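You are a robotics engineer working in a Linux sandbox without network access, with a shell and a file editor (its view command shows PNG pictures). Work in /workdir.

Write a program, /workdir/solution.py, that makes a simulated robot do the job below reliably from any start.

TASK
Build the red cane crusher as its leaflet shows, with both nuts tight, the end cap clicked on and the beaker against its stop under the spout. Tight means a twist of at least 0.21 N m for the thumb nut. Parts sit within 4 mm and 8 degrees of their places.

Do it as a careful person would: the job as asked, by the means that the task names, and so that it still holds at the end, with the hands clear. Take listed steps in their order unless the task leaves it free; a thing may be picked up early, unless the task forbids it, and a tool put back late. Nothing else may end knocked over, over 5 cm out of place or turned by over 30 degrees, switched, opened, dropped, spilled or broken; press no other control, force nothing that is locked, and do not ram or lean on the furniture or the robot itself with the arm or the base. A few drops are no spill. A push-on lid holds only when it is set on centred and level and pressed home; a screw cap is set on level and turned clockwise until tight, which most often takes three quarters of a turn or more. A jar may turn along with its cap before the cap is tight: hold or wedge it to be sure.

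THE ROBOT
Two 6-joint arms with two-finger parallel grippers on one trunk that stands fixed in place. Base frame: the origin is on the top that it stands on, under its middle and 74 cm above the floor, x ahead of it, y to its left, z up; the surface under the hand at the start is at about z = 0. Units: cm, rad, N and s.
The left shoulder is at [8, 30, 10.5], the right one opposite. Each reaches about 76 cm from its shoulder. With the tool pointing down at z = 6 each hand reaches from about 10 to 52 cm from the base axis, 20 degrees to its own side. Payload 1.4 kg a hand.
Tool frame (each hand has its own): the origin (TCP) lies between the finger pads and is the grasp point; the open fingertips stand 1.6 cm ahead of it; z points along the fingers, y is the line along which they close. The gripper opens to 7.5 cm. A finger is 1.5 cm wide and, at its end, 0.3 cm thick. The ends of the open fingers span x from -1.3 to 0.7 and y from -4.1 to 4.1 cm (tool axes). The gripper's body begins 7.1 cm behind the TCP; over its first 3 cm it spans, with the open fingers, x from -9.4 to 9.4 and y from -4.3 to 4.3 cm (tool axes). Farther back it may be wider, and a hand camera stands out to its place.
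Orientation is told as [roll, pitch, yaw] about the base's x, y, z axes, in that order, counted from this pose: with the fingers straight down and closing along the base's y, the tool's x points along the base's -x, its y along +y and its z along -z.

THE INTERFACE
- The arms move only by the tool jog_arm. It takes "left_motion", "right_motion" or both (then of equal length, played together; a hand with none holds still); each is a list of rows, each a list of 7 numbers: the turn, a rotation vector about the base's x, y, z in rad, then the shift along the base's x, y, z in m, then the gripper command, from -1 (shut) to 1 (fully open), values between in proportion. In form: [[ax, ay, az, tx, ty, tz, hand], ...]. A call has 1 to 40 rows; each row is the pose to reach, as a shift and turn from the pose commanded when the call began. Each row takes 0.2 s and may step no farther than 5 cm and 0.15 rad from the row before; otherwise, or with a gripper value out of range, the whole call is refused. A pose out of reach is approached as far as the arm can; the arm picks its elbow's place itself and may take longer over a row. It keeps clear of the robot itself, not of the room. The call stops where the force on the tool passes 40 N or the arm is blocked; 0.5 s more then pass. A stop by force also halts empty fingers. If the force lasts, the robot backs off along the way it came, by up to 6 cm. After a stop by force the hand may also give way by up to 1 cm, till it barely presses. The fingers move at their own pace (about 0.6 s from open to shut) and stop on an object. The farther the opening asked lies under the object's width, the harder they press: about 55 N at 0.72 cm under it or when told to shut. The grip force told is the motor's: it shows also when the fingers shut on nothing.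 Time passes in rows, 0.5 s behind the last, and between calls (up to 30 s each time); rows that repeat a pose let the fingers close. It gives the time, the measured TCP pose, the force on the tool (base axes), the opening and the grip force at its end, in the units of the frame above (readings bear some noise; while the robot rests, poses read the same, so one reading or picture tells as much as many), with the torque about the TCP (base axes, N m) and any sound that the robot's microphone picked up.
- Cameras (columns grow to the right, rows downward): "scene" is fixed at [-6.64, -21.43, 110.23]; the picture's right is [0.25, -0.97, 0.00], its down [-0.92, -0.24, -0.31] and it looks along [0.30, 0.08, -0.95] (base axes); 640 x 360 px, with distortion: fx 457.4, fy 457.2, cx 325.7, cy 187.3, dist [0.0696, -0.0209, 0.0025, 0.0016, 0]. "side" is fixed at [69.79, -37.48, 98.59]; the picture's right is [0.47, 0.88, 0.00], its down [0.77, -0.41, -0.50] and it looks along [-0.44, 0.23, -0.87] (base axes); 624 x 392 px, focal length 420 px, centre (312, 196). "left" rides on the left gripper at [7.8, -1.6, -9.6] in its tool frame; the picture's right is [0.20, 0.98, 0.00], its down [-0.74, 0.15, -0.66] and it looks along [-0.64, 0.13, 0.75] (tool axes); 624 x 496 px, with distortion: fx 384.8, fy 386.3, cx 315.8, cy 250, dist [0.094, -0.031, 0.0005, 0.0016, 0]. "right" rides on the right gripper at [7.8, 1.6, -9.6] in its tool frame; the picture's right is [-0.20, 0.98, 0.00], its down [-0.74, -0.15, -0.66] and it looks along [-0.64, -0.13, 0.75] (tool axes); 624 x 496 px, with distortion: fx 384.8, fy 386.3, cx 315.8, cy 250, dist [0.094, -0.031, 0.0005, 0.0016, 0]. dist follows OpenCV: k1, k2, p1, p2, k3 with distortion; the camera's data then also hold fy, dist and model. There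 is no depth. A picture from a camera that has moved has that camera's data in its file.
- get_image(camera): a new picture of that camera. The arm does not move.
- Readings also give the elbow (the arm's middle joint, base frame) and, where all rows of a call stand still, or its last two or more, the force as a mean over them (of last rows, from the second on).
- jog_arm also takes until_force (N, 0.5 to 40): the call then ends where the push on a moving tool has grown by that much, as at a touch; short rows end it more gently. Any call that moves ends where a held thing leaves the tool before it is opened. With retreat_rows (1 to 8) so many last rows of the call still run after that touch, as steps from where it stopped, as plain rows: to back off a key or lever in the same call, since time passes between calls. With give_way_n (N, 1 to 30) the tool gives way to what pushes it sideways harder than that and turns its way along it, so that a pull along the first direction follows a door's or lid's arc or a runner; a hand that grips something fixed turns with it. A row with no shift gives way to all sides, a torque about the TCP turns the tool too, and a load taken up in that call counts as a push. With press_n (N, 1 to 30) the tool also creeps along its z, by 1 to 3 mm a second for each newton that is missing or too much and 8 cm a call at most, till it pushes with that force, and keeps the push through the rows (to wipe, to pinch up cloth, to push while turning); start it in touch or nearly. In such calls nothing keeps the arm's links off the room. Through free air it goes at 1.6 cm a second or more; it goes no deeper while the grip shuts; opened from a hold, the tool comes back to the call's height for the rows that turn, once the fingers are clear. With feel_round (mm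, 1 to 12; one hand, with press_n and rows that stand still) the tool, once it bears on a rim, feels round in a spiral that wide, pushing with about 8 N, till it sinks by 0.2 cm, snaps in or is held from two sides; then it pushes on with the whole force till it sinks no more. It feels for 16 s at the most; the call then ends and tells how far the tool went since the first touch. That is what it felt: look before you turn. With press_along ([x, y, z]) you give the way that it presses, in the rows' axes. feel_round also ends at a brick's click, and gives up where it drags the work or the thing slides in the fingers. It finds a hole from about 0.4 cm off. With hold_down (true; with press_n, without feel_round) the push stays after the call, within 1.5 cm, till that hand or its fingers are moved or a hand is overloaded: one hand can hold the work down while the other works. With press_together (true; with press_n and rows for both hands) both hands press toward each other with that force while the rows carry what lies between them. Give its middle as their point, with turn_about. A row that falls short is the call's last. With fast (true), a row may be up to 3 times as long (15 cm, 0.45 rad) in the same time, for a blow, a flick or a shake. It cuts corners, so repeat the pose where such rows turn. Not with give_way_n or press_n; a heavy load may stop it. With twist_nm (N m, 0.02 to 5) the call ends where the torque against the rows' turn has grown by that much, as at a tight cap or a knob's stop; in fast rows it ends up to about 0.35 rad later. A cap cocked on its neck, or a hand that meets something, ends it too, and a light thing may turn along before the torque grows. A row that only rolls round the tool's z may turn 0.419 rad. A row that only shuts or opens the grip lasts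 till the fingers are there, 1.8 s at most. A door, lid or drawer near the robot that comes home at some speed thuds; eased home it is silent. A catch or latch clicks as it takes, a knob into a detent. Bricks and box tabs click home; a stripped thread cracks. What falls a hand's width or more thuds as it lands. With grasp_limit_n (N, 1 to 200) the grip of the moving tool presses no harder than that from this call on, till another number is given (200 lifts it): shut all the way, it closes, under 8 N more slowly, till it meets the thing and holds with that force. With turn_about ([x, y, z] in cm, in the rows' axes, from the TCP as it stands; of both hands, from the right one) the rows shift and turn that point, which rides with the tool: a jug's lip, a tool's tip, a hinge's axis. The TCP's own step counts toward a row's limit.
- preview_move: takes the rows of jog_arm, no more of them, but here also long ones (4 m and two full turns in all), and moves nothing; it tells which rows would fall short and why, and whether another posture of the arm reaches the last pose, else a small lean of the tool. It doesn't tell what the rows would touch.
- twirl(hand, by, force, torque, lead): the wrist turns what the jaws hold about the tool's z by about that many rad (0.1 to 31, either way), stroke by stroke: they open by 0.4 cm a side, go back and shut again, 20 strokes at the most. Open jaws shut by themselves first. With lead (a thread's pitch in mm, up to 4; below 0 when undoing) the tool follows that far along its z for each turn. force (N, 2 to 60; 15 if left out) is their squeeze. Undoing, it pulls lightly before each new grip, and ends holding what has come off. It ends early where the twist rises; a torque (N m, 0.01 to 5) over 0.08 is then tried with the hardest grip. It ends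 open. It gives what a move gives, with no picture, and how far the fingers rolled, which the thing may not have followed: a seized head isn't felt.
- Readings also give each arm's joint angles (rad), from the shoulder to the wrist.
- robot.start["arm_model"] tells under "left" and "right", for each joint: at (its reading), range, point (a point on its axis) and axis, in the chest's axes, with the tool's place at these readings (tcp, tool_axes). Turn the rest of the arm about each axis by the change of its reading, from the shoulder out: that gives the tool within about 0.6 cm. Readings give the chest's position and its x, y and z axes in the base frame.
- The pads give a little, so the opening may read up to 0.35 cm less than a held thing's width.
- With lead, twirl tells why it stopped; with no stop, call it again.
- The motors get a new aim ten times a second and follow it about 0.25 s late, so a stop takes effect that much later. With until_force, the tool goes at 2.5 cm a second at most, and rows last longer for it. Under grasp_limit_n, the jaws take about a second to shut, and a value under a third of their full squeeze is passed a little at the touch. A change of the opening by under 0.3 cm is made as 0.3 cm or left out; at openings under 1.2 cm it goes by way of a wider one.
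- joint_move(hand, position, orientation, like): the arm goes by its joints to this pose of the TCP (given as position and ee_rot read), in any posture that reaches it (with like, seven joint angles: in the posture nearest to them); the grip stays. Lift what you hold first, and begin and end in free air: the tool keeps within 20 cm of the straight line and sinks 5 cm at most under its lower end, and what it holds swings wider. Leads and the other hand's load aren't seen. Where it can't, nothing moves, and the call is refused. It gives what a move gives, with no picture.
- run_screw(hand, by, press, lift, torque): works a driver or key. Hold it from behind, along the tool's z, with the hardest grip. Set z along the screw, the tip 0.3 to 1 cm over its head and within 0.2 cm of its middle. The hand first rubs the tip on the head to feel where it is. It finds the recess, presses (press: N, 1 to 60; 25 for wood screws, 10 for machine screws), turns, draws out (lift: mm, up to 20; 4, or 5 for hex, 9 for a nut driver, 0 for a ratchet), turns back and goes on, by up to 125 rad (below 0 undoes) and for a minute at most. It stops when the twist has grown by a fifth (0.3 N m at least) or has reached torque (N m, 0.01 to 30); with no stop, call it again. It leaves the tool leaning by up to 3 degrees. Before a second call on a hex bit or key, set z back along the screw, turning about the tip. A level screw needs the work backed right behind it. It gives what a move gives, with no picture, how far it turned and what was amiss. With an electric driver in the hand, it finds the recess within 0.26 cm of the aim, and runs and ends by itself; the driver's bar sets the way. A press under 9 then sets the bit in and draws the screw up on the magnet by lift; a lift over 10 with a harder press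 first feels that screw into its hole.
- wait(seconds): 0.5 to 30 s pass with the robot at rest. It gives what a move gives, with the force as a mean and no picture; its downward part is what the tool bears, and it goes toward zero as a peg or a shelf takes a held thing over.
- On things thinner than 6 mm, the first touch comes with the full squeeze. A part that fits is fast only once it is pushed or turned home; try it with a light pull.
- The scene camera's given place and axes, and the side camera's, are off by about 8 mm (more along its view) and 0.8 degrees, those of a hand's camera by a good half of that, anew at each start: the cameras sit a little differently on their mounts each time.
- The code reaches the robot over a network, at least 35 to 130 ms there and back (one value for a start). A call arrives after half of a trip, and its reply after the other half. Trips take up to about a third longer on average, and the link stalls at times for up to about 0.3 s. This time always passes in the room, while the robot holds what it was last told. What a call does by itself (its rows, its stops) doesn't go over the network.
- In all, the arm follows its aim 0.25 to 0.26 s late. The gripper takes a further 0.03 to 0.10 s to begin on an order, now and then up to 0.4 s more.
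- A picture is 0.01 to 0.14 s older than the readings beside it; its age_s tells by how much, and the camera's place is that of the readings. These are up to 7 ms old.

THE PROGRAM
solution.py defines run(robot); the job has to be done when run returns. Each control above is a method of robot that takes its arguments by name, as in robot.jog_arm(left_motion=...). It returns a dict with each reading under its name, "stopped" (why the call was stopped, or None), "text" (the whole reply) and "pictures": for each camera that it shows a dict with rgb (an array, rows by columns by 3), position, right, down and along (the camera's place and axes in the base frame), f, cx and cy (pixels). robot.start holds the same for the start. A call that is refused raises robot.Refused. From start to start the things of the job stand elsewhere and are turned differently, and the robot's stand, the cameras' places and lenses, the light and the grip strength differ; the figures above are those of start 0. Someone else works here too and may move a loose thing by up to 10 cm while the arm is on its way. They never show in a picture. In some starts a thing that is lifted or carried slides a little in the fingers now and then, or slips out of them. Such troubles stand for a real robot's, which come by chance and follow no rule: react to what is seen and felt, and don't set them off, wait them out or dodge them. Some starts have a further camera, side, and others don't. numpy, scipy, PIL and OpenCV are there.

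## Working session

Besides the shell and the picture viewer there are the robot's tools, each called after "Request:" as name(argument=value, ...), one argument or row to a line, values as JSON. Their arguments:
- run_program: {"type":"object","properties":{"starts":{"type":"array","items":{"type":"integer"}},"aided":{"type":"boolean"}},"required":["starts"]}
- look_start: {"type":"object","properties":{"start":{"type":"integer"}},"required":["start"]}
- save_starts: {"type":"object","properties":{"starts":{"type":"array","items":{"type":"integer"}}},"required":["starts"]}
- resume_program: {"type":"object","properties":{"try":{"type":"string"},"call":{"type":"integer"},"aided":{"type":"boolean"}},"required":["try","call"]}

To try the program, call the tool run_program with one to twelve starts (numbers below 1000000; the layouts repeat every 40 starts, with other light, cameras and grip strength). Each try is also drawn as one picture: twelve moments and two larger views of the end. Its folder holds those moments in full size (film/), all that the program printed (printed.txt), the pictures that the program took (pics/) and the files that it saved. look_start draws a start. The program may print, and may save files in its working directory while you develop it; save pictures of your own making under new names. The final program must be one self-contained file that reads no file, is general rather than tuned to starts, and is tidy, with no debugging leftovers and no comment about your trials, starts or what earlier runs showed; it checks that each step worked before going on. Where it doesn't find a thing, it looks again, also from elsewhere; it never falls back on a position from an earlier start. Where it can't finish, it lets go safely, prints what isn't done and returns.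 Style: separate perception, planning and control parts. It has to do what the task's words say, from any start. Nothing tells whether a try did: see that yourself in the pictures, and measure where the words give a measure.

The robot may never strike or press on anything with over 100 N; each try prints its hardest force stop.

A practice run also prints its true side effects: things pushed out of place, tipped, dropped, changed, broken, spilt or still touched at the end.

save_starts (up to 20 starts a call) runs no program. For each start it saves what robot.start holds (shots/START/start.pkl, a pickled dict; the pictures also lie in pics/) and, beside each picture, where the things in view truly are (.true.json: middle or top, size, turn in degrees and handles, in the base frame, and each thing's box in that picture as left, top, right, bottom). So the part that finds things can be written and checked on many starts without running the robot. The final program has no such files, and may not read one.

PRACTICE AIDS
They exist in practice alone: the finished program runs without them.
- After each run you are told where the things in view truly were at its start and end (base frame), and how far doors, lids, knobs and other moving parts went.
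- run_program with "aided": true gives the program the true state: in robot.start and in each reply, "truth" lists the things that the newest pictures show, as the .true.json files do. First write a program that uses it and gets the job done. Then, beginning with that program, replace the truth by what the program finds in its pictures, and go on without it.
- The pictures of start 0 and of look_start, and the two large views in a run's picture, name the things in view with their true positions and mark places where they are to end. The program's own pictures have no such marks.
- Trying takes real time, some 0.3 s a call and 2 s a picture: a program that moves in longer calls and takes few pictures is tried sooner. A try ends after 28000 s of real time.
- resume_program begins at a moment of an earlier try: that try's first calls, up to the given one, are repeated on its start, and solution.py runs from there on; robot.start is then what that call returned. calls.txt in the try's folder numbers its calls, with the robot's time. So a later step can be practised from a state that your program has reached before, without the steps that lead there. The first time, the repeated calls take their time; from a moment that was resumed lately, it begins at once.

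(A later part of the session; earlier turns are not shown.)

View /workdir/start0/pics/000_side.png

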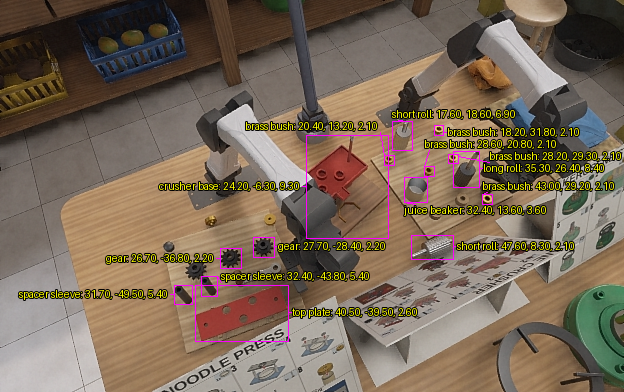

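```bash
cd /workdir; ./lg.sh 026_start22 8 9 '^(slide|  v|measure|off|side)' 200 | head -32; python3 - <<'E'
import pickle
m=pickle.load(open('runs/026_start22/meta.pkl','rb'))
print([(x['n'],x['cam'][0],x['last']['left_opening'],x['last']['right_opening']) for i,x in enumerate(m[-24:])])
E
```

```text
LEG 8 top plate right [36.36 -2.7 2.59] 15.0 (0, 0, 0.4) False 14.18
sighted top plate [-0.07 0.14 -0.21] 261 1.05
sighted top plate [0.05 -0.08 -0.04] 280 1.04
at grasp [-0.03 0.12 -0.02]
closed top plate -0.04 54.5
PASS left (6.6, 0, 0.4) -165.0
hold 0.96 [-0.18 -0.03 0.02 -0.02 0.03 0.05]
meeting 28 3.57 [24.85 -5. 33.67] [0.08 -0.94 0.33]
hold 0.93 [-0.12 -0.06 -0.02 -0.01 0. 0.01]
sighted top plate [-0.16 0.25 0.35] 175 0.57
sighted top plate [-0.27 0.01 0.08] 194 0.98
at grasp [0.01 0.09 0.2]
closed top plate -0.02 56.9
PASS right (0, 0, 0.4) 67.5
hold 0.94 [-0.08 0.06 0.17 -0.01 0.02 -0.06]
meeting 230 1.92 [34.81 22.26 33.05] [0.74 -0.64 -0.19]
hold 0.91 [0.26 0.08 -0.07 -0.01 0.01 0.01]
sighted top plate [0.39 0.27 0.6] 242 0.3
TROUBLE the top plate is not where it was
PASS right (0, 0, 0.4) 67.5
hold 0.92 [-0.21 -0.24 -0. 0.02 -0.02 -0.01]
meeting 207 1.91 [32.28 -4.28 35.39] [0.44 -0.86 -0.26]
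hold 0.93 [0.35 0.15 -0.03 0.02 0.01 -0.05]
sighted top plate [-0.02 -0.3 -0.09] 241 0.11
TROUBLE the top plate is not where it was
hold 0.91 [-0.29 -0.25 -0. -0.01 -0.01 0.06]
TROUBLE no place to set the top plate down
hold 0.9 [-0.13 -0.04 0.01 -0. -0. 0.01]
TROUBLE no place to set the top plate down
hold 0.91 [-0.03 -0.07 0.01 0. -0. 0.01]
TROUBLE no place to set the top plate down
hold 0.91 [-0.04 -0.04 -0. 0. -0. 0.01]
[(451, 'r', 5.98, 7.45), (452, 'l', 5.98, 7.45), (454, 'r', 5.98, 7.45), (456, 'r', 5.98, 7.45), (457, 'l', 5.98, 7.45), (459, 'r', 5.98, 7.45), (461, 'r', 5.98, 7.45), (462, 'l', 5.98, 7.45), (464, 'r', 5.98, 7.45), (466, 'r', 5.98, 7.45), (467, 'l', 5.98, 7.45), (469, 'r', 5.98, 7.45), (471, 'r', 5.98, 7.45), (472, 'l', 5.98, 7.45), (474, 'r', 5.98, 7.45), (476, 'r', 5.98, 7.45), (477, 'l', 5.98, 7.45), (479, 'r', 5.98, 7.45), (481, 'r', 5.98, 7.45), (482, 'l', 5.98, 7.45), (484, 'r', 5.98, 7.45), (486, 'r', 5.98, 7.45), (487, 'l', 5.98, 7.45), (488, 'l', 5.98, 7.45)]
```

```bash
cd /workdir; python3 - <<'E'
import pickle
m=pickle.load(open('runs/026_start22/meta.pkl','rb'))
print([(x['n'],x['cam'][0],x['last']['left_opening'],x['last']['right_opening']) for i,x in enumerate(m[-52:-24])])
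E
```

```text
[(354, 'r', 4.99, 3.91), (356, 'r', 4.99, 3.91), (360, 'r', 4.99, 1.7), (365, 'r', 4.99, 1.68), (376, 'l', 4.99, 2.48), (377, 'r', 4.99, 2.48), (380, 'l', 3.89, 2.48), (382, 'l', 3.89, 2.48), (386, 'l', 1.68, 2.48), (391, 'l', 1.68, 7.5), (392, 'r', 1.68, 7.5), (403, 'l', 2.48, 7.5), (404, 'r', 2.48, 7.5), (406, 'r', 2.48, 7.5), (408, 'r', 2.48, 7.5), (412, 'r', 2.48, 5.96), (415, 'r', 2.48, 5.96), (418, 'l', 7.47, 5.96), (420, 'l', 7.47, 5.96), (427, 'l', 5.98, 7.45), (429, 'l', 5.98, 7.45), (431, 'r', 5.98, 7.45), (436, 'r', 5.98, 7.45), (438, 'r', 5.98, 7.45), (439, 'l', 5.98, 7.45), (443, 'l', 5.98, 7.45), (445, 'r', 5.98, 7.45), (449, 'r', 5.98, 7.45)]
```

```bash
cd /workdir; python3 dev/pics.py 026_start22 418 420 431 445 -s .6
```

```text
(no output)
```

View /workdir/tmp/a.png

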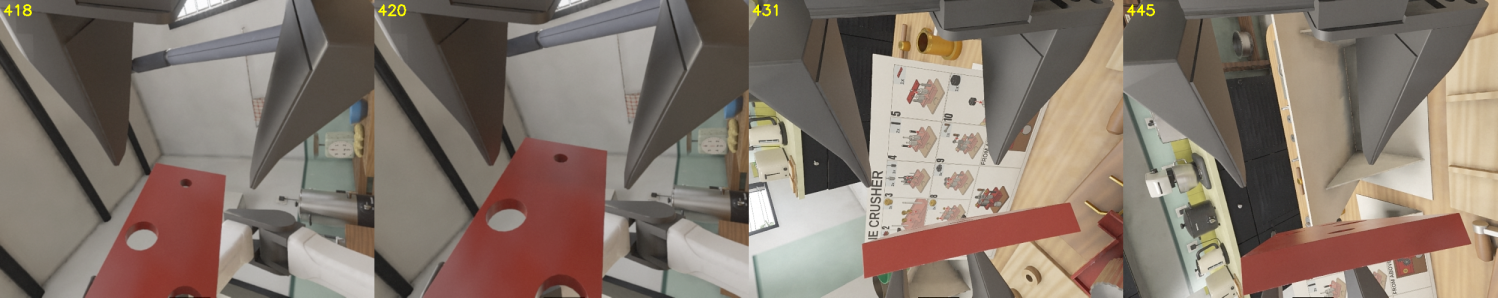

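```bash
cd /workdir; ./lg.sh 026_start4 17 18 '^(slide|  v|off|side)' 150 | head -44; ./lg.sh 026_start2 4 5 '^(slide|  v|off|side)' 150 | head -14;  ./lg.sh 026_start16 4 5 '^(slide|  v|off|side)' 150 | head -14; python3 - <<'E'
import pickle,glob
print(sorted(glob.glob('runs/026_start4/ck*'))[-4:])
m=pickle.load(open('runs/026_start4/meta.pkl','rb'))
print([(x['n'],x['cam'][0],x['last'][x['cam']+'_opening']) for x in m if 960<x['n']<1050 and x['last'][x['cam']+'_opening']<7])
E
```

```text
LEG 17 crank right [33.32 -35.88 4.5] 37.5 (0, 0, 1.3) False 4.1
sighted crank [-0.03 -0.04 0.01] 276 0.64
sighted crank [-0.01 0.19 0.06] 238 0.66
at grasp [-0.05 0.02 -0.03]
closed crank -0.23 55.4
hold 0.31 [0.47 0.21 0.68 0. -0. -0.07]
hold 0.29 [-0.4 -0.69 -1.09 -0.05 -0.01 0.09]
 in fitting: the crank has shifted in the fingers
TROUBLE the crank has shifted in the fingers
measure l 0.68/1460 l 0.70/1220 bias [-0.07 0.22 0.18 0.07 0.04 -0.11] [0.11 -0.41 -0.05 0.09 0.02 -0.3]
hold 0.28 [0.35 -0.43 -0.44 -0.01 -0.01 -0.01]
TROUBLE the crank has shifted in the fingers
measure l 0.68/1344 l 0.60/1316 bias [-0.04 0.14 -0.18 -0.09 0.05 0.01] [-0.18 0.21 -0.09 -0.04 -0.14 -0.14]
hold 0.28 [0.15 -0.14 0.01 -0. -0. -0.01]
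put [0.05 -0.01 0.05]
plan crank 1.4 3.7
LEG 17 crank right [16. 4.7 3.35] 30.0 (0, 0, 1.3) False 5.16
sighted crank [0.1 -0.02 -0.02] 254 0.32
TROUBLE the crank is not where it was
measure r 0.60/1268 r 0.68/1290 bias [-0.49 0.2 0.1 0.02 0.23 -0.] [-0.09 -0.2 -0.19 0. -0.03 -0.18]
inspect [16. 4.7 1.2] 3 3 crank 410.33 0.99
ok crank [16.03 4.19 3.3] 410 0.99 0
plan crank 3.7 3.9
LEG 17 crank right [16.03 4.19 3.3] 45.0 (8.8, 0, 4.2) False 7.64
sighted crank [-0.2 -0.16 0.11] 275 0.72
sighted crank [0.04 -0.04 0.07] 295 0.71
at grasp [0.04 0.05 0.08]
closed crank 0.09 56.2
hold 0.77 [0.08 -0. -0.29 0.03 0.03 0.04]
hold 0.44 [0.68 -0.39 0.1 0.08 -0.04 -0.05]
measure r 0.00/0 l 0.63/1450 held r 0.43/251 held l 0.78/124 bias [-0.21 0.15 -0.22 0.08 -0.08 -0.13] [-0.15 -0.13 0.09 -0.06 -0.06 -0.14]
peck 3.0 2.34 [-0.01 -0.11 0.] [2.4, 2.4, 1.4] 2.29
measure l 0.65/1553 r 0.63/299 bias [-0.14 -0.01 -0.11 -0.05 -0.06 -0.15] [-0.28 0.17 -0.06 0.11 -0.03 -0.08]
VERIFY crank 0.72 405.04 [0.04 0.09 0.17] [2.76 -0.6] 0.59
== checkpoint 1043 s18 t=2224 cpu=245
real 3355
plan end cap 1.5 1.8
LEG 4 short roll left [39.52 40.88 6.83] 22.5 (0, 0, 9.3) False 2.38
sighted short roll [-0.09 -0.05 -0.11] 190 0.65
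sighted short roll [-0.07 0.05 0.02] 203 0.61
at grasp [-0.65 -0.16 -0.27]
closed short roll -0.05 53.2
hold 0.21 [0.35 -0.15 -0.17 0.01 -0.03 0.02]
TROUBLE the short roll has shifted in the fingers
measure r 0.61/928 r 0.67/1015 bias [0.01 0.04 0.05 -0.02 -0. -0.07] [0.03 0.03 0.25 -0.14 0.09 0.04]
hold 0.33 [0.06 -0.31 -0.03 -0.01 -0. 0.03]
hold 0.33 [0.03 -0.18 -0.01 0.02 0. -0.05]
measure l 0.64/370 r 0.55/848 held l 0.42/162 held r 0.25/88 bias [0.08 -0.2 0.05 0.03 -0.02 0.1] [-0.07 -0.19 -0.02 -0.1 -0.03 0.02]
peck 1.5 0.88 [0.32 -0.22 -0.] [1.5, -1.7, -1.5] 1.13
measure l 0.67/549 r 0.54/908 bias [0.3 0.09 0.04 0.04 -0.1 0.12] [0.03 -0.14 0.08 0.01 0.05 -0.04]
VERIFY short roll 0.69 275.69 [-0.11 -0.07 0.2] [0.06 -0.07] 40.24
LEG 4 short roll left [29.82 8.6 3.34] 60.0 (0, 0, 9.3) False 5.52
sighted short roll [0.19 0.19 -0.11] 140 0.49
sighted short roll [0.11 0.2 -0.15] 152 0.63
at grasp [0.02 0.13 -0.58]
closed short roll -0.06 59.0
hold 0.28 [0.26 1.89 -0.45 -0.01 0.04 0.01]
TROUBLE the short roll has shifted in the fingers
measure r 0.54/971 r 0.54/995 bias [-0.11 0.03 -0.26 -0.17 0.02 -0.] [-0.2 0.34 -0.11 -0.03 -0.01 0.02]
hold 0.52 [-0.23 -21.78 0.27 -1.76 0.06 2.33]
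TROUBLE the left hand cannot bring the part there as it holds it
measure r 0.61/952 r 0.65/976 bias [-0.04 0.16 0.1 0.06 -0.02 -0.08] [-0.28 -0.33 0.16 -0.2 0.07 0.07]
hold 0.62 [-0.39 0.16 0.32 0.04 0.04 -0.04]
TROUBLE no place to set the short roll down
measure r 0.59/1012 r 0.64/1034 bias [-0.04 0.2 0.01 0.03 -0.1 -0.05] [-0.44 0.06 0.22 -0.03 0.11 0.05]
['runs/026_start4/ck_878_s14.pkl', 'runs/026_start4/ck_902_s15.pkl', 'runs/026_start4/ck_947_s16.pkl', 'runs/026_start4/ck_973_s17.pkl']
[(961, 'r', 2.29), (965, 'r', 2.29), (973, 'r', 3.11), (977, 'r', 4.59), (979, 'r', 4.59), (983, 'r', 2.37), (987, 'r', 2.37), (995, 'r', 2.37), (1000, 'r', 2.37), (1010, 'r', 4.55), (1024, 'r', 4.14), (1026, 'r', 4.14), (1030, 'r', 2.29), (1034, 'r', 2.29), (1043, 'r', 3.11), (1046, 'r', 4.4), (1048, 'r', 4.4)]
```

```bash
cd /workdir; python3 dev/pics.py 026_start4 983 987 1010 1034 -s .55; cp tmp/a.png tmp/b.png; python3 - <<'E'
import pickle,glob
for r,a,b in(('026_start2',282,300),('026_start16',1,999)):
    m=pickle.load(open(f'runs/{r}/meta.pkl','rb'))
    print([(x['n'],x['cam'][0],x['last'][x['cam']+'_opening']) for x in m if a<x['n']<b and x['last'][x['cam']+'_opening']<1.5][:8])
E
```

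```text
[(290, 'l', 1.13), (296, 'l', 1.13)]
[(339, 'r', 1.12), (343, 'r', 1.12), (361, 'l', 1.12), (368, 'l', 1.12), (373, 'l', 1.12), (378, 'l', 1.12), (383, 'l', 1.12), (388, 'l', 1.12)]
```

View /workdir/tmp/b.png

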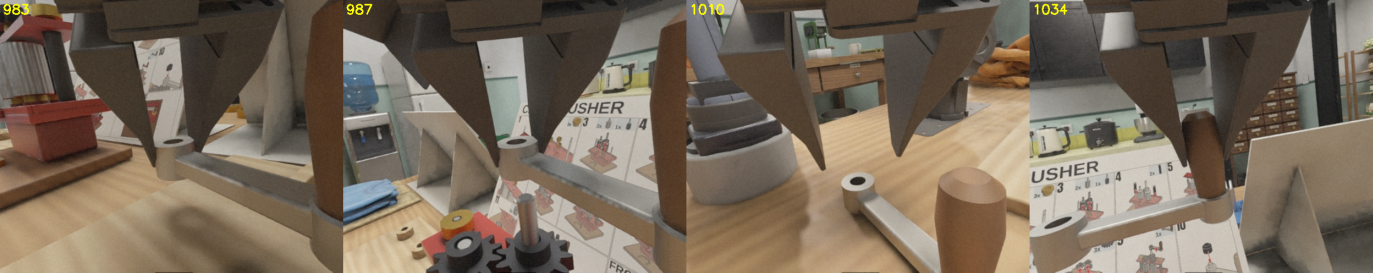

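```bash
cd /workdir; cat dev/fake.py | head -120; cat dev/sub.py; cat fk.sh
```

```text
"""offline planner harness: perfect robot, perfect perception"""
exec(open('/workdir/dev/lib.py').read())
import traceback
LOGS=[]
def log(*a): LOGS.append(' '.join(str(np.round(x,2) if isinstance(x,(np.ndarray,float)) else x) for x in a))
LENS=dict(rgb=np.zeros((496,624,3),np.uint8),f=384.8,fy=386.3,cx=315.8,cy=250,dist=[.094,-.031,0,0,0])
class FakeDriver(Driver):
    def __init__(s,robot):
        s.arms={h:Arm(h) for h in HANDS};s.lenses={h:LENS for h in HANDS};s.wish={h:PARK.copy() for h in HANDS};s.asked=dict.fromkeys(HANDS,7.5);s.load=dict.fromkeys(HANDS,0.);s.push={h:np.zeros(3) for h in HANDS};s.sounds=[];s.rows=0;s.calls=0;s.pics=0;s.width={}
        s.readings={f'{h}_{k}':v for h in HANDS for k,v in dict(grip_force=50,ft_force=np.zeros(3),moment=np.zeros(3)).items()}
    def joints(s,h): return s.wish[h]
    def read(s,h): return s.arms[h].read_joints(s.wish[h])
    def opening(s,h): return max(s.asked[h],s.width.get(h,0))
    def picture(s,h): s.pics+=1;return Picture(LENS,h,s.read(h),Frame(s.tool(h)@s.arms[h].mount(),None),[s.balls(e) for e in HANDS])
    def play(s,h,postures,openings=None,**k):
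        if np.isnan(np.array(postures)).any(): raise Trouble('nan')
        s.wish[h]=np.array(postures[-1]);s.rows+=len(postures);s.calls+=1
        if openings is not None:
            s.asked[h]=float(np.ravel(openings)[-1])
            if s.asked[h]>s.width.get(h,0): s.width.pop(h,None)
        if s.push[h].any(): s.sounds.append('snap')
Driver=FakeDriver
def find_in_hand(part,picture,mount): part.frame.parent=picture.frame;return 1.
def find_crusher(scene,pictures,held=None): return {t:(1.,100) for t in [scene.base,held]+scene.parts}
def find_in_seat(scene,part,pictures): return part.frame.at
class Fake(Builder):
    def survey(s): pass
    def sighted(s,*a): return 1.
    def close_on(s,h,part,grip): s.drive.width[h]=grip.width-.1;Builder.close_on(s,h,part,grip)
    def forget(s,part): pass
    def retrieve(s,k): pass
    def check_base(s): pass
Screwing.sight=lambda s:0.
def _t(s): s.arrive();s.nut.frame.at=pose((*s.nut.seat.place[:2],PLATE_TOP))
Screwing.tighten=_t
def scene_file(s):
    f=sorted(glob.glob(f'/workdir/runs/0[2-9][0-9]_start{s}/scene.pkl'))
    return f[-1] if f and (not '/023_' in f[-1] or not os.path.exists(f'/workdir/tmp/scene{s}.pkl')) else f'/workdir/tmp/scene{s}.pkl'
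def fake(s):
    d=pickle.load(open(f'/workdir/tmp/G{s}.pkl','rb'));W=Fake(None);W.scene=unpack_scene(d);W.unseen=[];W.floor=0.
    for h in HANDS: W.arms[h].values=d['values'][h].copy()
    return W
def force(W,seat):
    W.held.clear();W.drive.width.clear();W.drive.asked=dict.fromkeys(HANDS,7.5);W.drive.wish={h:PARK.copy() for h in HANDS}
    if not W.scene.fitted(seat):
        L=W.scene.loose(seat.kind)
        if sum(p.kind is seat.kind for p in W.scene.parts)<COUNTS[seat.kind]: L=[Part(seat.kind,None)];W.scene.parts+=L
        L[0].frame=Frame(W.scene.base.frame.at,None);L[0].sit(seat,W.scene.base)
def trial(s):
    W=fake(s);t=time.time();out=[];LOGS.clear()
    for k,seat in enumerate(SEATS):
        n=len(LOGS)
        try: W.persist(seat,4)
        except Trouble as e: out.append(f'FAIL {k}:{e}');force(W,seat)
        except Exception: out.append(traceback.format_exc()[-600:]);force(W,seat)
        else:
            T=[l[8:] for l in LOGS[n:] if l.startswith('TROUBLE')]
            if T: out.append(f'{k}:{T}')
    open(f'/workdir/tmp/fake{s}.log','w').write('\n'.join(LOGS))
    print(s,'legs',sum(l.startswith('LEG') for l in LOGS),'sim %.0f cpu %.0f'%(W.drive.rows*.2+W.drive.calls*.6,time.time()-t),*out,flush=True);return W
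if __name__=='__main__' and sys.argv[0].endswith('fake.py'):
    for s in sys.argv[1:]: trial(int(s))
def sub(f,a,b,n=1):
    f=f if '/' in f else [x for x in __import__('glob').glob('/workdir/src/%s*.py'%f)][0]
    s=open(f).read();assert a in s,(f,a);open(f,'w').write(s.replace(a,b) if n==0 else s.replace(a,b,n))
def between(f,a,b,new):
    """replace from the start of a up to (not including) b; b None = to the end"""
    f=f if '/' in f else [x for x in __import__('glob').glob('/workdir/src/%s*.py'%f)][0]
    s=open(f).read();i=s.index(a);j=len(s) if b is None else s.index(b,i+1);open(f,'w').write(s[:i]+new+s[j:])
#!/bin/bash
# fk.sh [starts] : offline planner harness on two cores
cd /workdir; L=${@:-$(ls tmp/G*.pkl | tr -dc '0-9\n' | sort -n)}
echo $L | tr ' ' '\n' | MALLOC_TRIM_THRESHOLD_=300000000 MALLOC_MMAP_THRESHOLD_=300000000 xargs -P2 -n1 python3 dev/fake.py 2>&1 | sort -n | cut -c1-330
```

```bash
cd /workdir; tail -5 dev/lib.py | cut -c1-200; cat > dev/state.py <<'E'
# a Fake worker in the state of a run's checkpoint
exec(open('/workdir/dev/fake.py').read().replace("__name__=='__main__'","False"))
def state(f):
    st=pickle.load(open(glob.glob('/workdir/runs/'+f+'*.pkl')[0],'rb'));K={k.name:k for k in COUNTS};W=Fake(None);S=W.scene=unpack_scene(st);W.unseen=[];W.floor=0.
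    for h in HANDS: W.arms[h].values=st['values'][h];W.drive.asked[h]=st['drive']['asked'][h];W.drive.width[h]=st['drive']['readings'][h+'_opening']
    W.drive.wish=st['drive']['wish'];W.done=st['more']['done']
    S.parts=[Part(K[n],Frame(a,c,S.base.frame if k is not None else None),None if k is None else SEATS[k]) for n,a,c,k in st['full']]
    W.held={h:Part(K[n],Frame(a,c,Frame(W.drive.tool(h)@W.arms[h].mount(),None))) for h,(n,a,c,k) in st['held'].items()};return W
E
cat > tmp/a4.py <<'E'
exec(open('/workdir/dev/state.py').read())
W=state('026_start16/ck_409');h='left';p=W.held[h];it=W.in_tool(h);print(it)
print(carry(inverse(it),[(0,0,0),(0,0,1.6)]))
sp=Space(W.arms[h],hand_balls(h,1.7),W.scene.solids())
for lg,ly in list(rests_for(W.scene,p))[:12]:
    T=lg@spin(np.arange(72)*np.pi/36)@inverse(it);q=sp.arm.joints_for(shifted(T,.1*Z));print(lg[:3,3],(sp.arm.room(q)>.018).sum(),sp.clearance(q,1.5,SLOPE).max())
E
python3 tmp/a4.py
```

```text
    for h in HANDS: M[h].values=d['values'][h]
    for p in P: p.frame.at=M[p.hand].camera(p.read)[0];p.frame.cov=doubt(.2*DEG,.08)
    reball(P,M)
    for p,c in zip(P,pickle.load(open(f,'rb'))): p.frame.at=c;p.frame.cov=None
    S=unpack_scene(d);S.found,S.parts=S.parts,[];return P[:n],P[n:],S,M
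[[ 0.37  0.67 -0.64  5.92]
 [ 0.87 -0.49 -0.01  0.14]
 [-0.32 -0.55 -0.77  7.03]
 [ 0.    0.    0.    1.  ]]
[[-0.07 -0.03  9.19]
 [-0.58 -0.92  7.96]]
[14.35  4.13  3.38] 0 -9.0
[16.    0.14  3.38] 21 -1.5823756918393892
[20.   -1.52  3.38] 5 -3.917891172965806
[24.    0.14  3.38] 0 -9.0
[25.65  4.13  3.38] 25 -6.7269890510634145
[24.    8.13  3.38] 12 -3.514003719362351
[20.    9.78  3.38] 0 -9.0
[16.    8.13  3.38] 0 -9.0
[ 6.35 -5.87  2.19] 11 -3.01213678893819
[ 8.   -9.86  2.19] 24 -2.0661108901167764
[ 12.   -11.52   2.19] 0 -9.0
[16.   -9.86  2.19] 4 -6.577225286272215
```

```bash
cd /workdir; for f in $(grep -l "left the tool\|slipped" runs/*/log.txt); do echo "== $f"; grep -B4 "left the tool\|slipped" $f | grep -v "^--" | cut -c1-150 | head -12; done 2>/dev/null | head -70
```

```text
== runs/014_start37/log.txt
sighted bush [ 0.06 -0.02  0.04] 118 0.75
at grasp [-0.02  0.11 -0.12]
closed bush -0.14 51.4
hold (np.float64(0.7664392012564096), np.float64(91.03109117234686)) [-0.04 -0.    0.01  0.04  0.02  0.02]
  ! 56 jog_arm [('stopped', 'stopped in row 13 (left hand): the held thing left the tool; the commanded pose is now the measured one'), ('heard', 'thu
== runs/015_start3/log.txt
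  ! 196 jog_arm [('head pan, tilt', [0.15, 0.986])]
hold 0.98 [-0.18 -0.04  0.21  0.07  0.01  0.03]
  ! 198 jog_arm [('head pan, tilt', [0.15, 0.986])]
  ! 199 jog_arm [('head pan, tilt', [0.15, 0.986])]
  ! 200 jog_arm [('stopped', 'stopped in row 6 (right hand): the held thing left the tool; the commanded pose is now the measured one'), ('head pan, t
== runs/022_start3/log.txt
  v014
off [ 0.01 -2.87  0.1 ] tilt [-0.9   0.04] yaw 172.7
  ! 459 jog_arm [('stops so far', '1, the hardest at 41 N')]
peck 1.3 0.41 [0.   0.2  0.02] [-1.2, 1.0, 2.3] 4.86
  ! 460 jog_arm [('stopped', 'stopped in row 2 (left hand): the held thing left the tool; the commanded pose is now the measured one'), ('stops so far
== runs/026_start4/log.txt
sighted bush [-0.04  0.06  0.11] 115 0.77
at grasp [-0.05 -0.   -0.18]
closed bush -0.32 55.5
hold 0.74 [-0.12 -0.08  0.09 -0.03 -0.03  0.03]
  ! 386 jog_arm [('stopped', 'stopped in row 20 (left hand): the held thing left the tool; the commanded pose is now the measured one'), ('heard', 'th
TROUBLE the left arm stopped on its way (stopped in row 20 (left hand): the held thing left the tool; the commanded pose is now the measured one)
sighted end cap [0.11 0.   0.05] 69 0.84
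at grasp [-0.01 -0.07 -0.09]
closed end cap -0.14 49.1
hold 0.71 [-0.07  1.08  0.05  0.04 -0.   -0.01]
  ! 1054 jog_arm [('stopped', 'stopped in row 9 (right hand): the held thing left the tool; the commanded pose is now the measured one'), ('heard', 't
TROUBLE the right arm stopped on its way (stopped in row 9 (right hand): the held thing left the tool; the commanded pose is now the measured one)
```

```bash
cd /workdir; cat > tmp/p.py <<'E'
import sys;sys.path.insert(0,'dev');from sub import *
sub('f_find','''for s in shape.rough[:1] + shape.rough[2:]]
''','''for s in shape.rough[:1] + shape.rough[2:]]
                + [s.moved(frame.at) for shape, frame in self.boards for s in shape.fine[1:]]
''')
between('i_drive','\n    def lift(',None,'\n\n')
# ---- sighting
between('k_work','    def sighted(','    def take(','''    def sighted(self, part, picture, span, lying):
        """Corrects the pose of a part, lying or in the air, by a fresh picture. Tells whether that shows it."""
        fit, frame = find_nearby(part, picture, self.scene.screens([part]), span, lying)
        moved = carry(frame.at, part.kind.shape.middle) - part.middle()
        log("sighted", part.kind.name, moved, fit)
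        if fit > 0.45 or fit > 0.24 and norm(moved) < 0.4:
            part.frame = frame
        return part.frame is frame

''')
sub('k_work','if self.sighted(part, drive.picture(hand), span, alone) < 0.45 and not part.seat:','if not (self.sighted(part, drive.picture(hand), span, alone) or part.seat):')
sub('g_track','def find_in_hand(','''def find_nearby(part, picture, screens, span, lying):
    """How well a picture shows a part, lying or in the air, within a span of its place, and its frame there."""
    shape, at, picture.frame.cov = part.kind.shape, part.frame.world(), None
    flat = lying and abs(at[2, 2]) > 0.997
    cov = doubt(np.array([1, 1, 5] if flat else [4, 4, 5]) * DEG, (0.4, 0.4, 0.15 if lying else 0.4))
    plane = np.eye(3) if lying else picture.frame.at[:3, :3]

    def settled(start, within):
        steps = np.arange(-within, within + 0.01, 0.06)
        start = seek(shape, start, [picture], lattice(steps, steps, [0]) @ plane.T, screens)[1]
        return refine(shape, start, [picture], screens, cov, (3, 3, 3, 2.5, 2, 1.6))[1:]

    best = settled(at, span)
    if best[0] < 0.7 and shape.size > 4:
        for shift in lattice(*[(-0.55, 0, 0.55)] * 3) * span * [1, 1, 0.4 if lying else 1]:
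            fit, frame = settled(shifted(at, shift), 0.18)
            best = (fit, frame) if fit > best[0] + 0.05 else best
    return best


def find_in_hand(''')
sub('k_work','least=0.3','least=0.14')
# ---- setting down
sub('k_work','''drive.opening(hand), let_go @ spin(turns),
                               (0.1 * Z, 2.5 * Z))''','''drive.opening(hand) + 0.9,
                               let_go @ spin(turns), (0.1 * Z, 2.5 * Z))''')
sub('k_work','part = self.let_go(hand, 0.5)','part = self.let_go(hand, 1.4)')
sub('k_work','''        if not np.allclose(let_go, lying):
            self.forget(part)
''','''        if not np.allclose(let_go, lying) or lying[2, 2] < 0.99:
            self.forget(part)

    def put_aside(self, hand):
        part = self.held[hand]
        self.put(hand, itertools.chain(rests_for(self.scene, part), topples_for(self.scene, part, self.rng)))
''')
sub('l_build','''            if self.misses > 1:
                self.put(hand, rests_for(self.scene, part))
''','''            if self.misses % 3 == 2 or self.leg.grip.slack:
                self.put_aside(hand)
''')
sub('l_build','self.put(hand, rests_for(self.scene, self.held[hand]))','self.put_aside(hand)')
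sub('h_plan','''def standing(''','''def topples_for(scene, part, rng):
    """Like the rests, but with the part turned anyhow; those from which it topples least come first."""
    kind, turns = part.kind, Rotation.random(400, rng).as_matrix()
    heights = turns[:, 2] @ kind.centre - (kind.corners @ turns[:, 2].T).min(0)
    spots = free_spots(scene, standing(scene.solids([part]) + TRUNK), 4)
    for turn, spot in zip(turns[np.argsort(heights)], itertools.cycle(spots)):
        if kind is not PLATE or turn[2, 2] > 0.5:
            yield kind.resting(turn, spot, spot[2] + 0.05), kind.resting(rot_about(X, 30 * DEG), spot, spot[2])


def standing(''')
# ---- strain
sub('h_plan','MOST_STRAIN = 0.07\n','')
between('h_plan','    def strains(','    def efforts(','')
sub('h_plan','found, strains = {}, self.strains(at)','found = {}')
sub('h_plan','''            found[hand, grip] = np.where(possible, grip.effort / 2 + 15 * strains[hand, grip], np.inf)
''','''            lever = np.cross(carry(at, self.kind.centre) - carry(at, grip.point), Z)
            strain = 0.098 * self.kind.mass * np.abs(tools[..., :3, 1] @ lever)
            swing = 15 * strain + 8 * ramp(strain, 0.06, 0.11) * (self.kind is not PLATE)
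            found[hand, grip] = np.where(possible, grip.effort / 2 + swing + edge_on(self.kind, holds), np.inf)
''')
sub('h_plan','''        onward = direct + np.where(self._merged(self.strains(self.start)) > MOST_STRAIN, np.inf, 0)
        if self.kind is PLATE:
            return self._passes(taking, onward)
        rests, via = [None], np.zeros(len(onward), int)
''','''        if self.kind is PLATE:
            return self._passes(taking, direct)
        onward, rests, via = direct, [None], np.zeros(len(direct), int)
''')
sub('h_plan','''            take = np.where(self._merged(self.strains(lying)) > MOST_STRAIN, np.inf, take)
''','')
sub('h_plan','''@functools.cache
def passing_efforts''','''def edge_on(kind, holds):
    """The effort that it adds to holds if the hand's camera sees the plate edge on from them."""
    heights = carry(holds, [(7.8, 0, -9.6), (7.8, 0, -14.0)])[..., 2] - 0.4
    return 1.5 * ramp(-np.abs(heights), -3, -1).sum(-1) * (kind is PLATE)


@functools.cache
def passing_efforts''')
sub('h_plan','''2 * len(LEANS))
''','''2 * len(LEANS))
    own += edge_on(kind, holds)
''')
# ---- grab
sub('c_shape','''    bottom."""
    point''','''    bottom. With `slack`, the part may turn in the fingers and so be narrower by that much."""
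    point''')
sub('c_shape','''    turns: int = 24
''','''    turns: int = 24
    slack: float = 0.0
''')
sub('j_hands','grip.width - (0.45 if kind is BEAKER else 1.0))','max(grip.width - grip.slack - (0.45 if kind is BEAKER else 1.0), 0))')
sub('j_hands','if not -0.45 < drive.opening(hand) - grip.width < 0.2:','if not -0.45 - grip.slack < drive.opening(hand) - grip.width < 0.2:')
sub('j_hands','''        held = shifted(turn_about(point, rot_onto(axis, unit(axis * [1, 0, 1]))) @ held, -point[1] * Y)
''','''        square = rot_onto(axis, axis if grip.slack else unit(axis * [1, 0, 1]))
        held = shifted(turn_about(point, square) @ held, -point[1] * Y)
''')
sub('h_plan','''    def _rests(self):''','''    def grabbing_leg(self):
        """A leg that takes a small part across any of its sides, to set it down in the open."""
        turns = lattice(np.arange(48) * np.pi / 24, LEANS[np.abs(LEANS) < 1.2])
        axes, middle = rot_about(Z, turns[:, 0]) @ rot_about(Y, turns[:, 1]) @ TOOL_DOWN, self.part.middle()
        corners = carry(self.start, self.kind.corners)
        tools = pose(middle - axes @ (0, 0, 0.8), axes)
        tips = carry(tools, [(0.75, 0, FINGER_TIP), (-0.35, 0, FINGER_TIP)])[..., 2].min(1)
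        tools[:, 2, 3] += np.maximum(corners[:, 2].min() + 0.35 - tips, 0)
        widths = 2 * np.abs((corners - middle) @ axes[:, :, 1].T).max(0)
        legs = []
        for hand in HANDS:
            space = Space(self.spaces[hand, self.kind.grips[0]].arm, hand_balls(hand, widths.max() + 0.5), self.solids)
            efforts = posture_efforts(space, tools, (0 * Z, way_off(self.scene, self.part))) + 2 * (widths - widths.min())
            k = efforts.argmin()
            grip = Grip(self.kind.shape.middle, widths[k] + 0.1, slack=widths[k] - 1.3)
            legs.append(Leg(self.part, hand, grip, inverse(self.part.frame.world()) @ tools[k], None, efforts[k] + 20))
        return min(legs, key=lambda leg: leg.effort)

    def _rests(self):''')
sub('h_plan','''            try:
                legs.append(Handling(arms, scene, part).first_leg(seat))
            except Trouble as latest:
                trouble = latest
    if not legs:
        raise trouble
''','''            handling = Handling(arms, scene, part)
            try:
                legs.append(handling.first_leg(seat))
            except Trouble as latest:
                trouble = latest
            if part.kind.shape.size < 3 and all(leg.effort > 20 for leg in legs):
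                legs.append(handling.grabbing_leg())
    if all(np.isinf(leg.effort) for leg in legs):
        raise trouble
''')
# ---- low way
sub('h_path','''    def _grow(''','''    def low_way(self, start, goal, rng, count=500):
        """Postures from start to goal that keep a load low for as much of the way as they can, or None."""
        margin = min(1.8, self.clearance([start, goal]).min() - 0.1)
        tools = self.arm.tool(start + (goal - start) * rng.uniform((0, 0.4), (0.3, 1), (count, 2))[..., None])
        tools[:, 1, :2, 3] += rng.normal(0, 6, (count, 2))
        level = self.arm.tool(np.array([start, goal]))[:, 2, 3].min()
        tools[..., 2, 3] = level + 14 * rng.random((count, 1)) ** 2
        turns = self.arm.joints_for(tools)
        ways = np.array([[start, *each, goal] for each in turns[
            (self.clearance(turns.reshape(-1, 6)) > margin + 0.2).reshape(-1, 2).all(1)]]).reshape(-1, 4, 6)
        heights = self.arm.tool(ways)[..., 2, 3] - level + 1.5
        risks = dot(travel_between(ways[:, 1:], ways[:, :-1]), heights[:, 1:] + heights[:, :-1])
        return next((list(way) for way in ways[np.argsort(risks)[:80]]
                     if all(self.line_is_free(way[k], way[k + 1], margin) for k in (2, 1, 0))), None)

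    def _grow(''')
sub('j_hands','''        if wide.line_is_free(start, goal, np.clip(wide.clearance([start, goal]).min() - 0.05, 0.8, FREE)):
''','''        laden = hand in self.held and travel_between(start, goal) > 0.6
        if not laden and wide.line_is_free(start, goal, np.clip(wide.clearance([start, goal]).min() - 0.05, 0.8, FREE)):
''')
sub('j_hands','between = wide.path(out[-1], into[0], self.rng)','between = laden and wide.low_way(out[-1], into[0], self.rng) or wide.path(out[-1], into[0], self.rng)')
sub('l_build','tries=10','tries=15')
E
python3 tmp/p.py; cat >> dev/fake.py <<'E'
E
python3 - <<'E'
s=open('/workdir/dev/fake.py').read()
s=s.replace("        s.wish[h]=np.array(postures[-1]);","""        if s.load[h]:
            P=s.arms[h].tool(np.r_[[s.wish[h]],postures])[:,:3,3]
            if not s.was: s.z0=P[0,2]
            L=norm(np.diff(P,axis=0));s.carried+=[L.sum(),L[P[1:,2]-s.z0>9].sum()]
        s.was=any(s.load.values())
        s.wish[h]=np.array(postures[-1]);""").replace("s.width={}","s.width={};s.was=False;s.carried=np.zeros(2)").replace("'sim %.0f cpu %.0f'%(W.drive.rows*.2+W.drive.calls*.6,time.time()-t)","'sim %.0f cpu %.0f carry %.0f high %.0f'%(W.drive.rows*.2+W.drive.calls*.6,time.time()-t,*W.drive.carried)")
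s=s.replace("def trial(s):","if os.environ.get('NOLOW'): Space.low_way=lambda *a:None\ndef trial(s):")
open('/workdir/dev/fake.py','w').write(s)
E
./fk.sh 0 4 20 16; NOLOW=1 ./fk.sh 0 4
```

```text
0 legs 23 sim 779 cpu 82 carry 1334 high 672
4 legs 21 sim 702 cpu 75 carry 1296 high 853
16 legs 23 sim 815 cpu 94 carry 1421 high 975
20 legs 19 sim 666 cpu 53 carry 1078 high 608 FAIL 13:no hand can take the thumb nut up
0 legs 23 sim 762 cpu 77 carry 1305 high 926
4 legs 21 sim 697 cpu 57 carry 1256 high 939
```

```bash
cd /workdir; cat > tmp/a5.py <<'E'
exec(open('/workdir/dev/fake.py').read().replace("__name__=='__main__'","False"))
lw=Space.low_way;CASES=[]
def low(s,a,b,rng):
    w=lw(s,a,b,rng);CASES.append((s,a,b))
    P=s.arm.tool(np.array(w or [a,b]))[:,:3,3];print(None if w is None else '',P.round(0).astype(int).tolist(),'%.1f'%s.clearance([a,b]).min(),'%.1f'%travel_between(a,b));return w
Space.low_way=low
trial(4);pickle.dump(CASES,open('tmp/cases.pkl','wb'))
E
python3 tmp/a5.py; python3 dev/why.py 20:13 2>&1 | tail -12 | cut -c1-200
```

```text
 [[34, 19, 6], [34, 18, 11], [26, 1, 11], [38, -6, 15]] 2.4 2.4
None [[33, 26, 6], [36, -7, 16]] 2.4 2.8
None [[20, 29, 6], [36, -4, 16]] 2.4 3.7
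 [[43, 31, 16], [45, 26, 20], [48, 9, 20], [38, -4, 26]] 2.4 2.4
 [[18, 12, 10], [19, 11, 11], [25, 6, 11], [31, -11, 23]] 2.4 1.5
 [[41, 12, 8], [38, 10, 13], [30, 12, 13], [16, 5, 6]] 2.4 1.9
 [[16, 4, 5], [17, 3, 8], [23, 1, 8], [32, 0, 18]] 2.4 2.5
None [[30, -53, 11], [39, 2, 30]] 2.4 5.7
 [[30, -47, 9], [33, -45, 14], [45, -21, 14], [37, -14, 29]] 2.4 2.8
None [[39, -47, 6], [39, -11, 27]] 2.4 2.2
 [[33, 34, 6], [38, 31, 7], [45, 20, 7], [37, -6, 29]] 2.4 3.5
None [[23, 36, 6], [34, -11, 27]] 2.4 4.7
None [[17, 34, 8], [34, -1, 26]] 3.0 2.9
 [[20, -28, 7], [20, -27, 10], [22, 2, 10], [36, 1, 25]] 3.0 3.0
 [[19, -39, 6], [25, -37, 8], [38, -30, 8], [35, -15, 25]] 2.5 3.4
 [[30, -26, 7], [31, -25, 17], [33, -30, 17], [37, -7, 29]] 3.0 2.0
None [[26, -39, 7], [32, -9, 26]] 2.4 2.8
None [[22, -50, 8], [34, -1, 27]] 3.1 3.7
 [[34, -32, 6], [38, -28, 9], [42, -27, 9], [38, -3, 30]] 2.3 3.0
None [[16, -44, 6], [38, -6, 28]] 2.4 3.7
 [[25, 20, 7], [25, 20, 7], [23, 2, 7], [23, -2, 11]] 2.3 1.7
4 legs 21 sim 702 cpu 71 carry 1296 high 853
20 thumb nut [ 15.84 -35.39   1.17] axis [-0.65  0.15  0.75] base [27.45 -2.61] 88 [0.  0.  2.5]
    left (0, 0, 1.0) 1152 179 unreachable
    right (0, 0, 1.0) 1152 179 74 0 best -1.74 lean -75 board1.0 -1.74 [-7.9 -3.  -5.9] []
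```

```bash
cd /workdir; head -22 src/a_geom.py | grep import; cat > tmp/p.py <<'E'
import sys;sys.path.insert(0,'dev');from sub import *
between('h_path','    def low_way(','    def _grow(','''    def low_way(self, start, goal, rng, count=700):
        """Postures from start to goal that keep a load low for as much of the way as they can, or None."""
        margin = min(1.8, self.clearance([start, goal]).min() - 0.1)
        ends, shares = self.arm.tool(np.array([start, goal]))[:, :3, 3], rng.random((count, 1))
        tools = self.arm.tool(start + (goal - start) * np.clip(shares + rng.normal(0, 0.2, (count, 1)), 0, 1))
        tools[:, :3, 3] = ends[0] + (ends[1] - ends[0]) * shares + rng.normal(0, 4, (count, 3))
        tools[:, 2, 3] = ends[:, 2].min() + (np.ptp(ends[:, 2]) + 8) * rng.random(count) ** 2
        q = self.arm.joints_for(tools)
        q = np.r_[[start, goal], q[self.clearance(q, margin + 1) > margin + 0.5][:160]]
        heights = np.maximum(self.arm.tool((q + q[:, None]) / 2)[..., 2, 3] - ends[:, 2].min(), 0) + 2
        risks = (travel_between(q, q[:, None]) ** 1.25 + 0.12) * heights
        is_free = functools.cache(lambda a, b: self.line_is_free(q[a], q[b], margin))
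        for _ in range(200):
            onward, way = dijkstra(risks, indices=1, return_predecessors=True)[1], [0]
            while way[-1] != 1 and onward[way[-1]] >= 0:
                way.append(onward[way[-1]])
            blocked = [edge for edge in zip(way, way[1:]) if not is_free(*edge)]
            if not blocked:
                return list(q[way]) if way[-1] == 1 else None
            for edge in blocked:
                risks[edge] = risks[edge[::-1]] = 0
        return None

''')
sub('a_geom','from scipy.spatial.distance','from scipy.sparse.csgraph import dijkstra\nfrom scipy.spatial.distance')
E
python3 tmp/p.py; cat > tmp/a6.py <<'E'
exec(open('/workdir/dev/lib.py').read())
rng=np.random.default_rng(0);tot=np.zeros(3)
for s,a,b in pickle.load(open('tmp/cases.pkl','rb')):
    t=time.time();w=s.low_way(a,b,rng);t=time.time()-t
    P=s.arm.tool(np.array(w or [a,b]))[:,:3,3];print(None if w is None else '',P.round(0).astype(int).tolist(),'%.1f s'%t)
E
python3 tmp/a6.py
```

```text
import contextlib
import functools
import itertools
from dataclasses import dataclass, field
import cv2
import numpy as np
from scipy import ndimage, sparse
from scipy.linalg import block_diag
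from scipy.sparse.csgraph import connected_components
from scipy.spatial import ConvexHull
from scipy.spatial.distance import cdist
from scipy.spatial.transform import Rotation
 [[34, 19, 6], [32, 12, 7], [28, 7, 10], [30, 5, 12], [33, -4, 14], [38, -6, 15]] 0.9 s
 [[33, 26, 6], [35, 18, 6], [38, 15, 8], [33, 7, 16], [31, -2, 16], [36, -7, 16]] 1.2 s
 [[20, 29, 6], [23, 30, 7], [29, 25, 11], [31, 14, 8], [27, 6, 10], [28, 0, 13], [36, -4, 16]] 0.8 s
 [[43, 31, 16], [46, 30, 16], [47, 27, 17], [47, 19, 20], [40, -2, 24], [38, -4, 26]] 0.5 s
 [[18, 12, 10], [25, 4, 11], [31, -11, 23]] 0.3 s
 [[41, 12, 8], [38, 13, 7], [30, 12, 8], [23, 10, 7], [16, 5, 6]] 0.9 s
 [[16, 4, 5], [21, 3, 6], [22, -2, 9], [32, 0, 18]] 0.5 s
None [[30, -53, 11], [39, 2, 30]] 1.9 s
 [[30, -47, 9], [28, -52, 9], [40, -36, 11], [43, -22, 9], [45, -15, 17], [37, -14, 29]] 0.7 s
None [[39, -47, 6], [39, -11, 27]] 1.5 s
 [[33, 34, 6], [34, 28, 6], [36, 20, 7], [38, 13, 10], [37, 9, 18], [37, 6, 22], [37, -6, 29]] 0.4 s
 [[23, 36, 6], [23, 38, 7], [31, 14, 7], [28, 9, 7], [26, 3, 11], [28, -4, 16], [29, -8, 21], [34, -11, 27]] 0.6 s
 [[17, 34, 8], [21, 30, 9], [25, 27, 9], [27, 16, 13], [34, -1, 26]] 0.6 s
 [[20, -28, 7], [20, -24, 7], [25, -18, 7], [25, -11, 7], [31, 1, 24], [36, 1, 25]] 0.4 s
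 [[19, -39, 6], [21, -37, 6], [27, -33, 6], [31, -29, 7], [34, -24, 8], [33, -20, 21], [35, -15, 25]] 0.4 s
 [[30, -26, 7], [32, -25, 7], [34, -22, 14], [36, -19, 24], [37, -7, 29]] 1.0 s
 [[26, -39, 7], [26, -34, 7], [27, -29, 7], [28, -23, 8], [28, -12, 23], [32, -9, 26]] 0.6 s
 [[22, -50, 8], [22, -42, 8], [22, -31, 8], [26, -16, 8], [23, -13, 16], [34, -1, 27]] 0.9 s
 [[34, -32, 6], [35, -28, 6], [42, -25, 6], [44, -16, 21], [38, -3, 30]] 0.4 s
 [[16, -44, 6], [22, -40, 6], [23, -34, 6], [24, -21, 6], [29, -17, 17], [31, -16, 22], [34, -8, 27], [38, -6, 28]] 0.5 s
 [[25, 20, 7], [27, 13, 7], [22, 8, 8], [23, -2, 11]] 0.3 s
```

```bash
cd /workdir; cat > tmp/p.py <<'E'
import sys;sys.path.insert(0,'dev');from sub import *
sub('a_geom','from scipy.sparse.csgraph import connected_components\n','from scipy.sparse.csgraph import connected_components, dijkstra\n')
sub('a_geom','from scipy.sparse.csgraph import dijkstra\n','')
sub('j_hands','''        laden = hand in self.held and travel_between(start, goal) > 0.6
''','''        unfound = {kind for kind in self.scene.missing() if kind.shape.size > 3}
        laden = hand in self.held and travel_between(start, goal) > 0.6 and unfound <= {self.held[hand].kind}
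''')
E
python3 tmp/p.py; cat > tmp/a7.py <<'E'
exec(open('/workdir/dev/fake.py').read().replace("__name__=='__main__'","False"))
W=fake(20);S=W.scene;p=[p for p in S.loose(NUT) if p.frame.at[2,2]<.9][0];S.parts=[x for x in S.parts if x is p or x.kind in(GEAR,CRANK,CAP,BEAKER)]
c=carry(p.frame.at,NUT.corners);print(p.middle(),c[:,2].min(),c[:,2].max(),W.arms['right'].foot()[:3,3],S.boards[1][1].at[:2,3],yaw_of(S.boards[1][1].at)/DEG,carry(inverse(S.boards[1][1].at),p.middle()))
for h in HANDS:
  sp=Space(W.arms[h],hand_balls(h,3.6),S.solids([p]))
  T=lattice(np.arange(48)*np.pi/24,LEANS[np.abs(LEANS)<1.5],[-.4,-.2,0,.2,.4]);ax=rot_about(Z,T[:,0])@rot_about(Y,T[:,1])@rot_about(X,T[:,2])@TOOL_DOWN
  for up in(0,.4,.8):
    t=pose(p.middle()-ax@(0,0,.9)+up*Z,ax);q=sp.arm.joints_for(t);ok=sp.arm.room(q)>.018;g=sp.clearance(q,1.5,SLOPE);k=g.argmax();print(h,up,ok.sum(),(g>-9).sum(),g[k],T[k]/DEG,q[k],carry(t[k],(0,0,1.6)))
E
python3 tmp/a7.py
```

```text
[ 15.84 -35.39   1.17] 0.0 2.705066133164542 [  6.03 -29.76  10.4 ] [ 31.   -34.19] -1.7966318579350868 [-15.11  -1.67   1.17]
left 0 386 387 -0.7358202418707889 [262.5 -45.    0. ] [ 1.37  1.23  0.5   0.66  1.33 -0.23] [ 15.78 -35.88   0.67]
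left 0.4 382 385 -0.6604234543457214 [270. -45.   0.] [ 1.39  1.18  0.58  0.61  1.43 -0.12] [ 15.84 -35.88   1.07]
left 0.8 376 379 -0.26809822202818756 [240.   -45.    11.46] [ 1.36  1.2   0.54  0.66  1.24 -0.51] [ 15.72 -35.88   1.48]
right 0 2969 2640 -0.29339183551355497 [ 15.   -15.    11.46] [-0.71 -0.46  2.59  1.04  1.25 -1.  ] [ 15.98 -35.21   0.5 ]
right 0.4 2959 2624 -0.0006342759685813437 [277.5    7.5   11.46] [-1.05 -0.41  2.6   1.    1.35  0.4 ] [ 15.97 -35.28   0.89]
right 0.8 2959 2618 0.3392740155123487 [270.    22.5   11.46] [-1.2  -0.14  2.51  1.07  1.25  0.37] [ 15.98 -35.12   1.33]
```

```bash
cd /workdir; cat > tmp/p.py <<'E'
import sys;sys.path.insert(0,'dev');from sub import *
between('h_plan','    def grabbing_leg(','    def _rests(','''    def grabbing_leg(self):
        """A leg that takes a small part across any of its sides, to set it down in the open."""
        yaws, leans, rolls, rises = lattice(np.arange(36) * np.pi / 18, LEANS[15:34], (-0.2, 0, 0.2), (0, 0.3, 0.6)).T
        axes, middle = rot_about(Z, yaws) @ rot_about(Y, leans) @ rot_about(X, rolls) @ TOOL_DOWN, self.part.middle()
        corners, tools = carry(self.start, self.kind.corners), pose(middle - 0.9 * axes[..., 2], axes)
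        tools[:, 2, 3] += rises
        widths = 2 * np.abs((corners - middle) @ axes[..., 1].T).max(0)
        legs = []
        for hand in HANDS:
            space = Space(self.spaces[hand, self.kind.grips[0]].arm, hand_balls(hand, widths.max() + 0.3), self.solids)
            efforts = posture_efforts(space, tools, (0 * Z, way_off(self.scene, self.part)))
            efforts += 2 * widths + 4 * rises + 3 * np.abs(rolls) + 20
            k = efforts.argmin()
            grip = Grip(self.kind.shape.middle, widths[k] + 0.1, slack=widths[k] - 1.3)
            legs.append(Leg(self.part, hand, grip, inverse(self.part.frame.world()) @ tools[k], None, efforts[k]))
        return min(legs, key=lambda leg: leg.effort)

''')
E
python3 tmp/p.py; ./fk.sh 20 12; grep -A6 "LEG 13" tmp/fake20.log | head -20 | cut -c1-150; python3 dev/why.py 12:19:s 2>&1 | tail -5 | cut -c1-200; python3 dev/top.py 12:20:15
```

```text
12 legs 20 sim 768 cpu 58 carry 1207 high 756 FAIL 19:no hand can take the beaker there
20 legs 21 sim 741 cpu 56 carry 1238 high 594
LEG 13 thumb nut right [ 15.84 -35.39   1.17] -22.86 [0.   0.   0.75] False 30.25
at grasp [ 0. -0. -0.]
closed thumb nut -0.1 50
put [ 0.   -0.   -0.25]
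plan thumb nut 1.0 1.1
LEG 13 thumb nut right [ 34.   -52.61   0.8 ] 30.0 (0, 0, 1.0) False 2.07
at grasp [ 0.  0. -0.]
closed thumb nut -0.1 50
side view 0.83 9
off [ 0.   -0.    2.45] tilt [-0.  0.] yaw -26.25
peck 0.75 0.05 [0. 0. 0.] [0. 0. 0.] 2.8
slide -0.25 -0.25 [ 0.  0. -0.] [0. 0. 0.]
12 seat [23.12 28.53] -93
    left (0, 0, 3.4) 1152 384 214 0 best -1.43 lean -52 base0 -0.13 [-7.9 -4.  -5.9] []
    right (0, 0, 3.4) 1152 384 26 0 best -0.62 lean 60 trunk/clutter -0.62 [-0.2  3.9 -4.4] []
```

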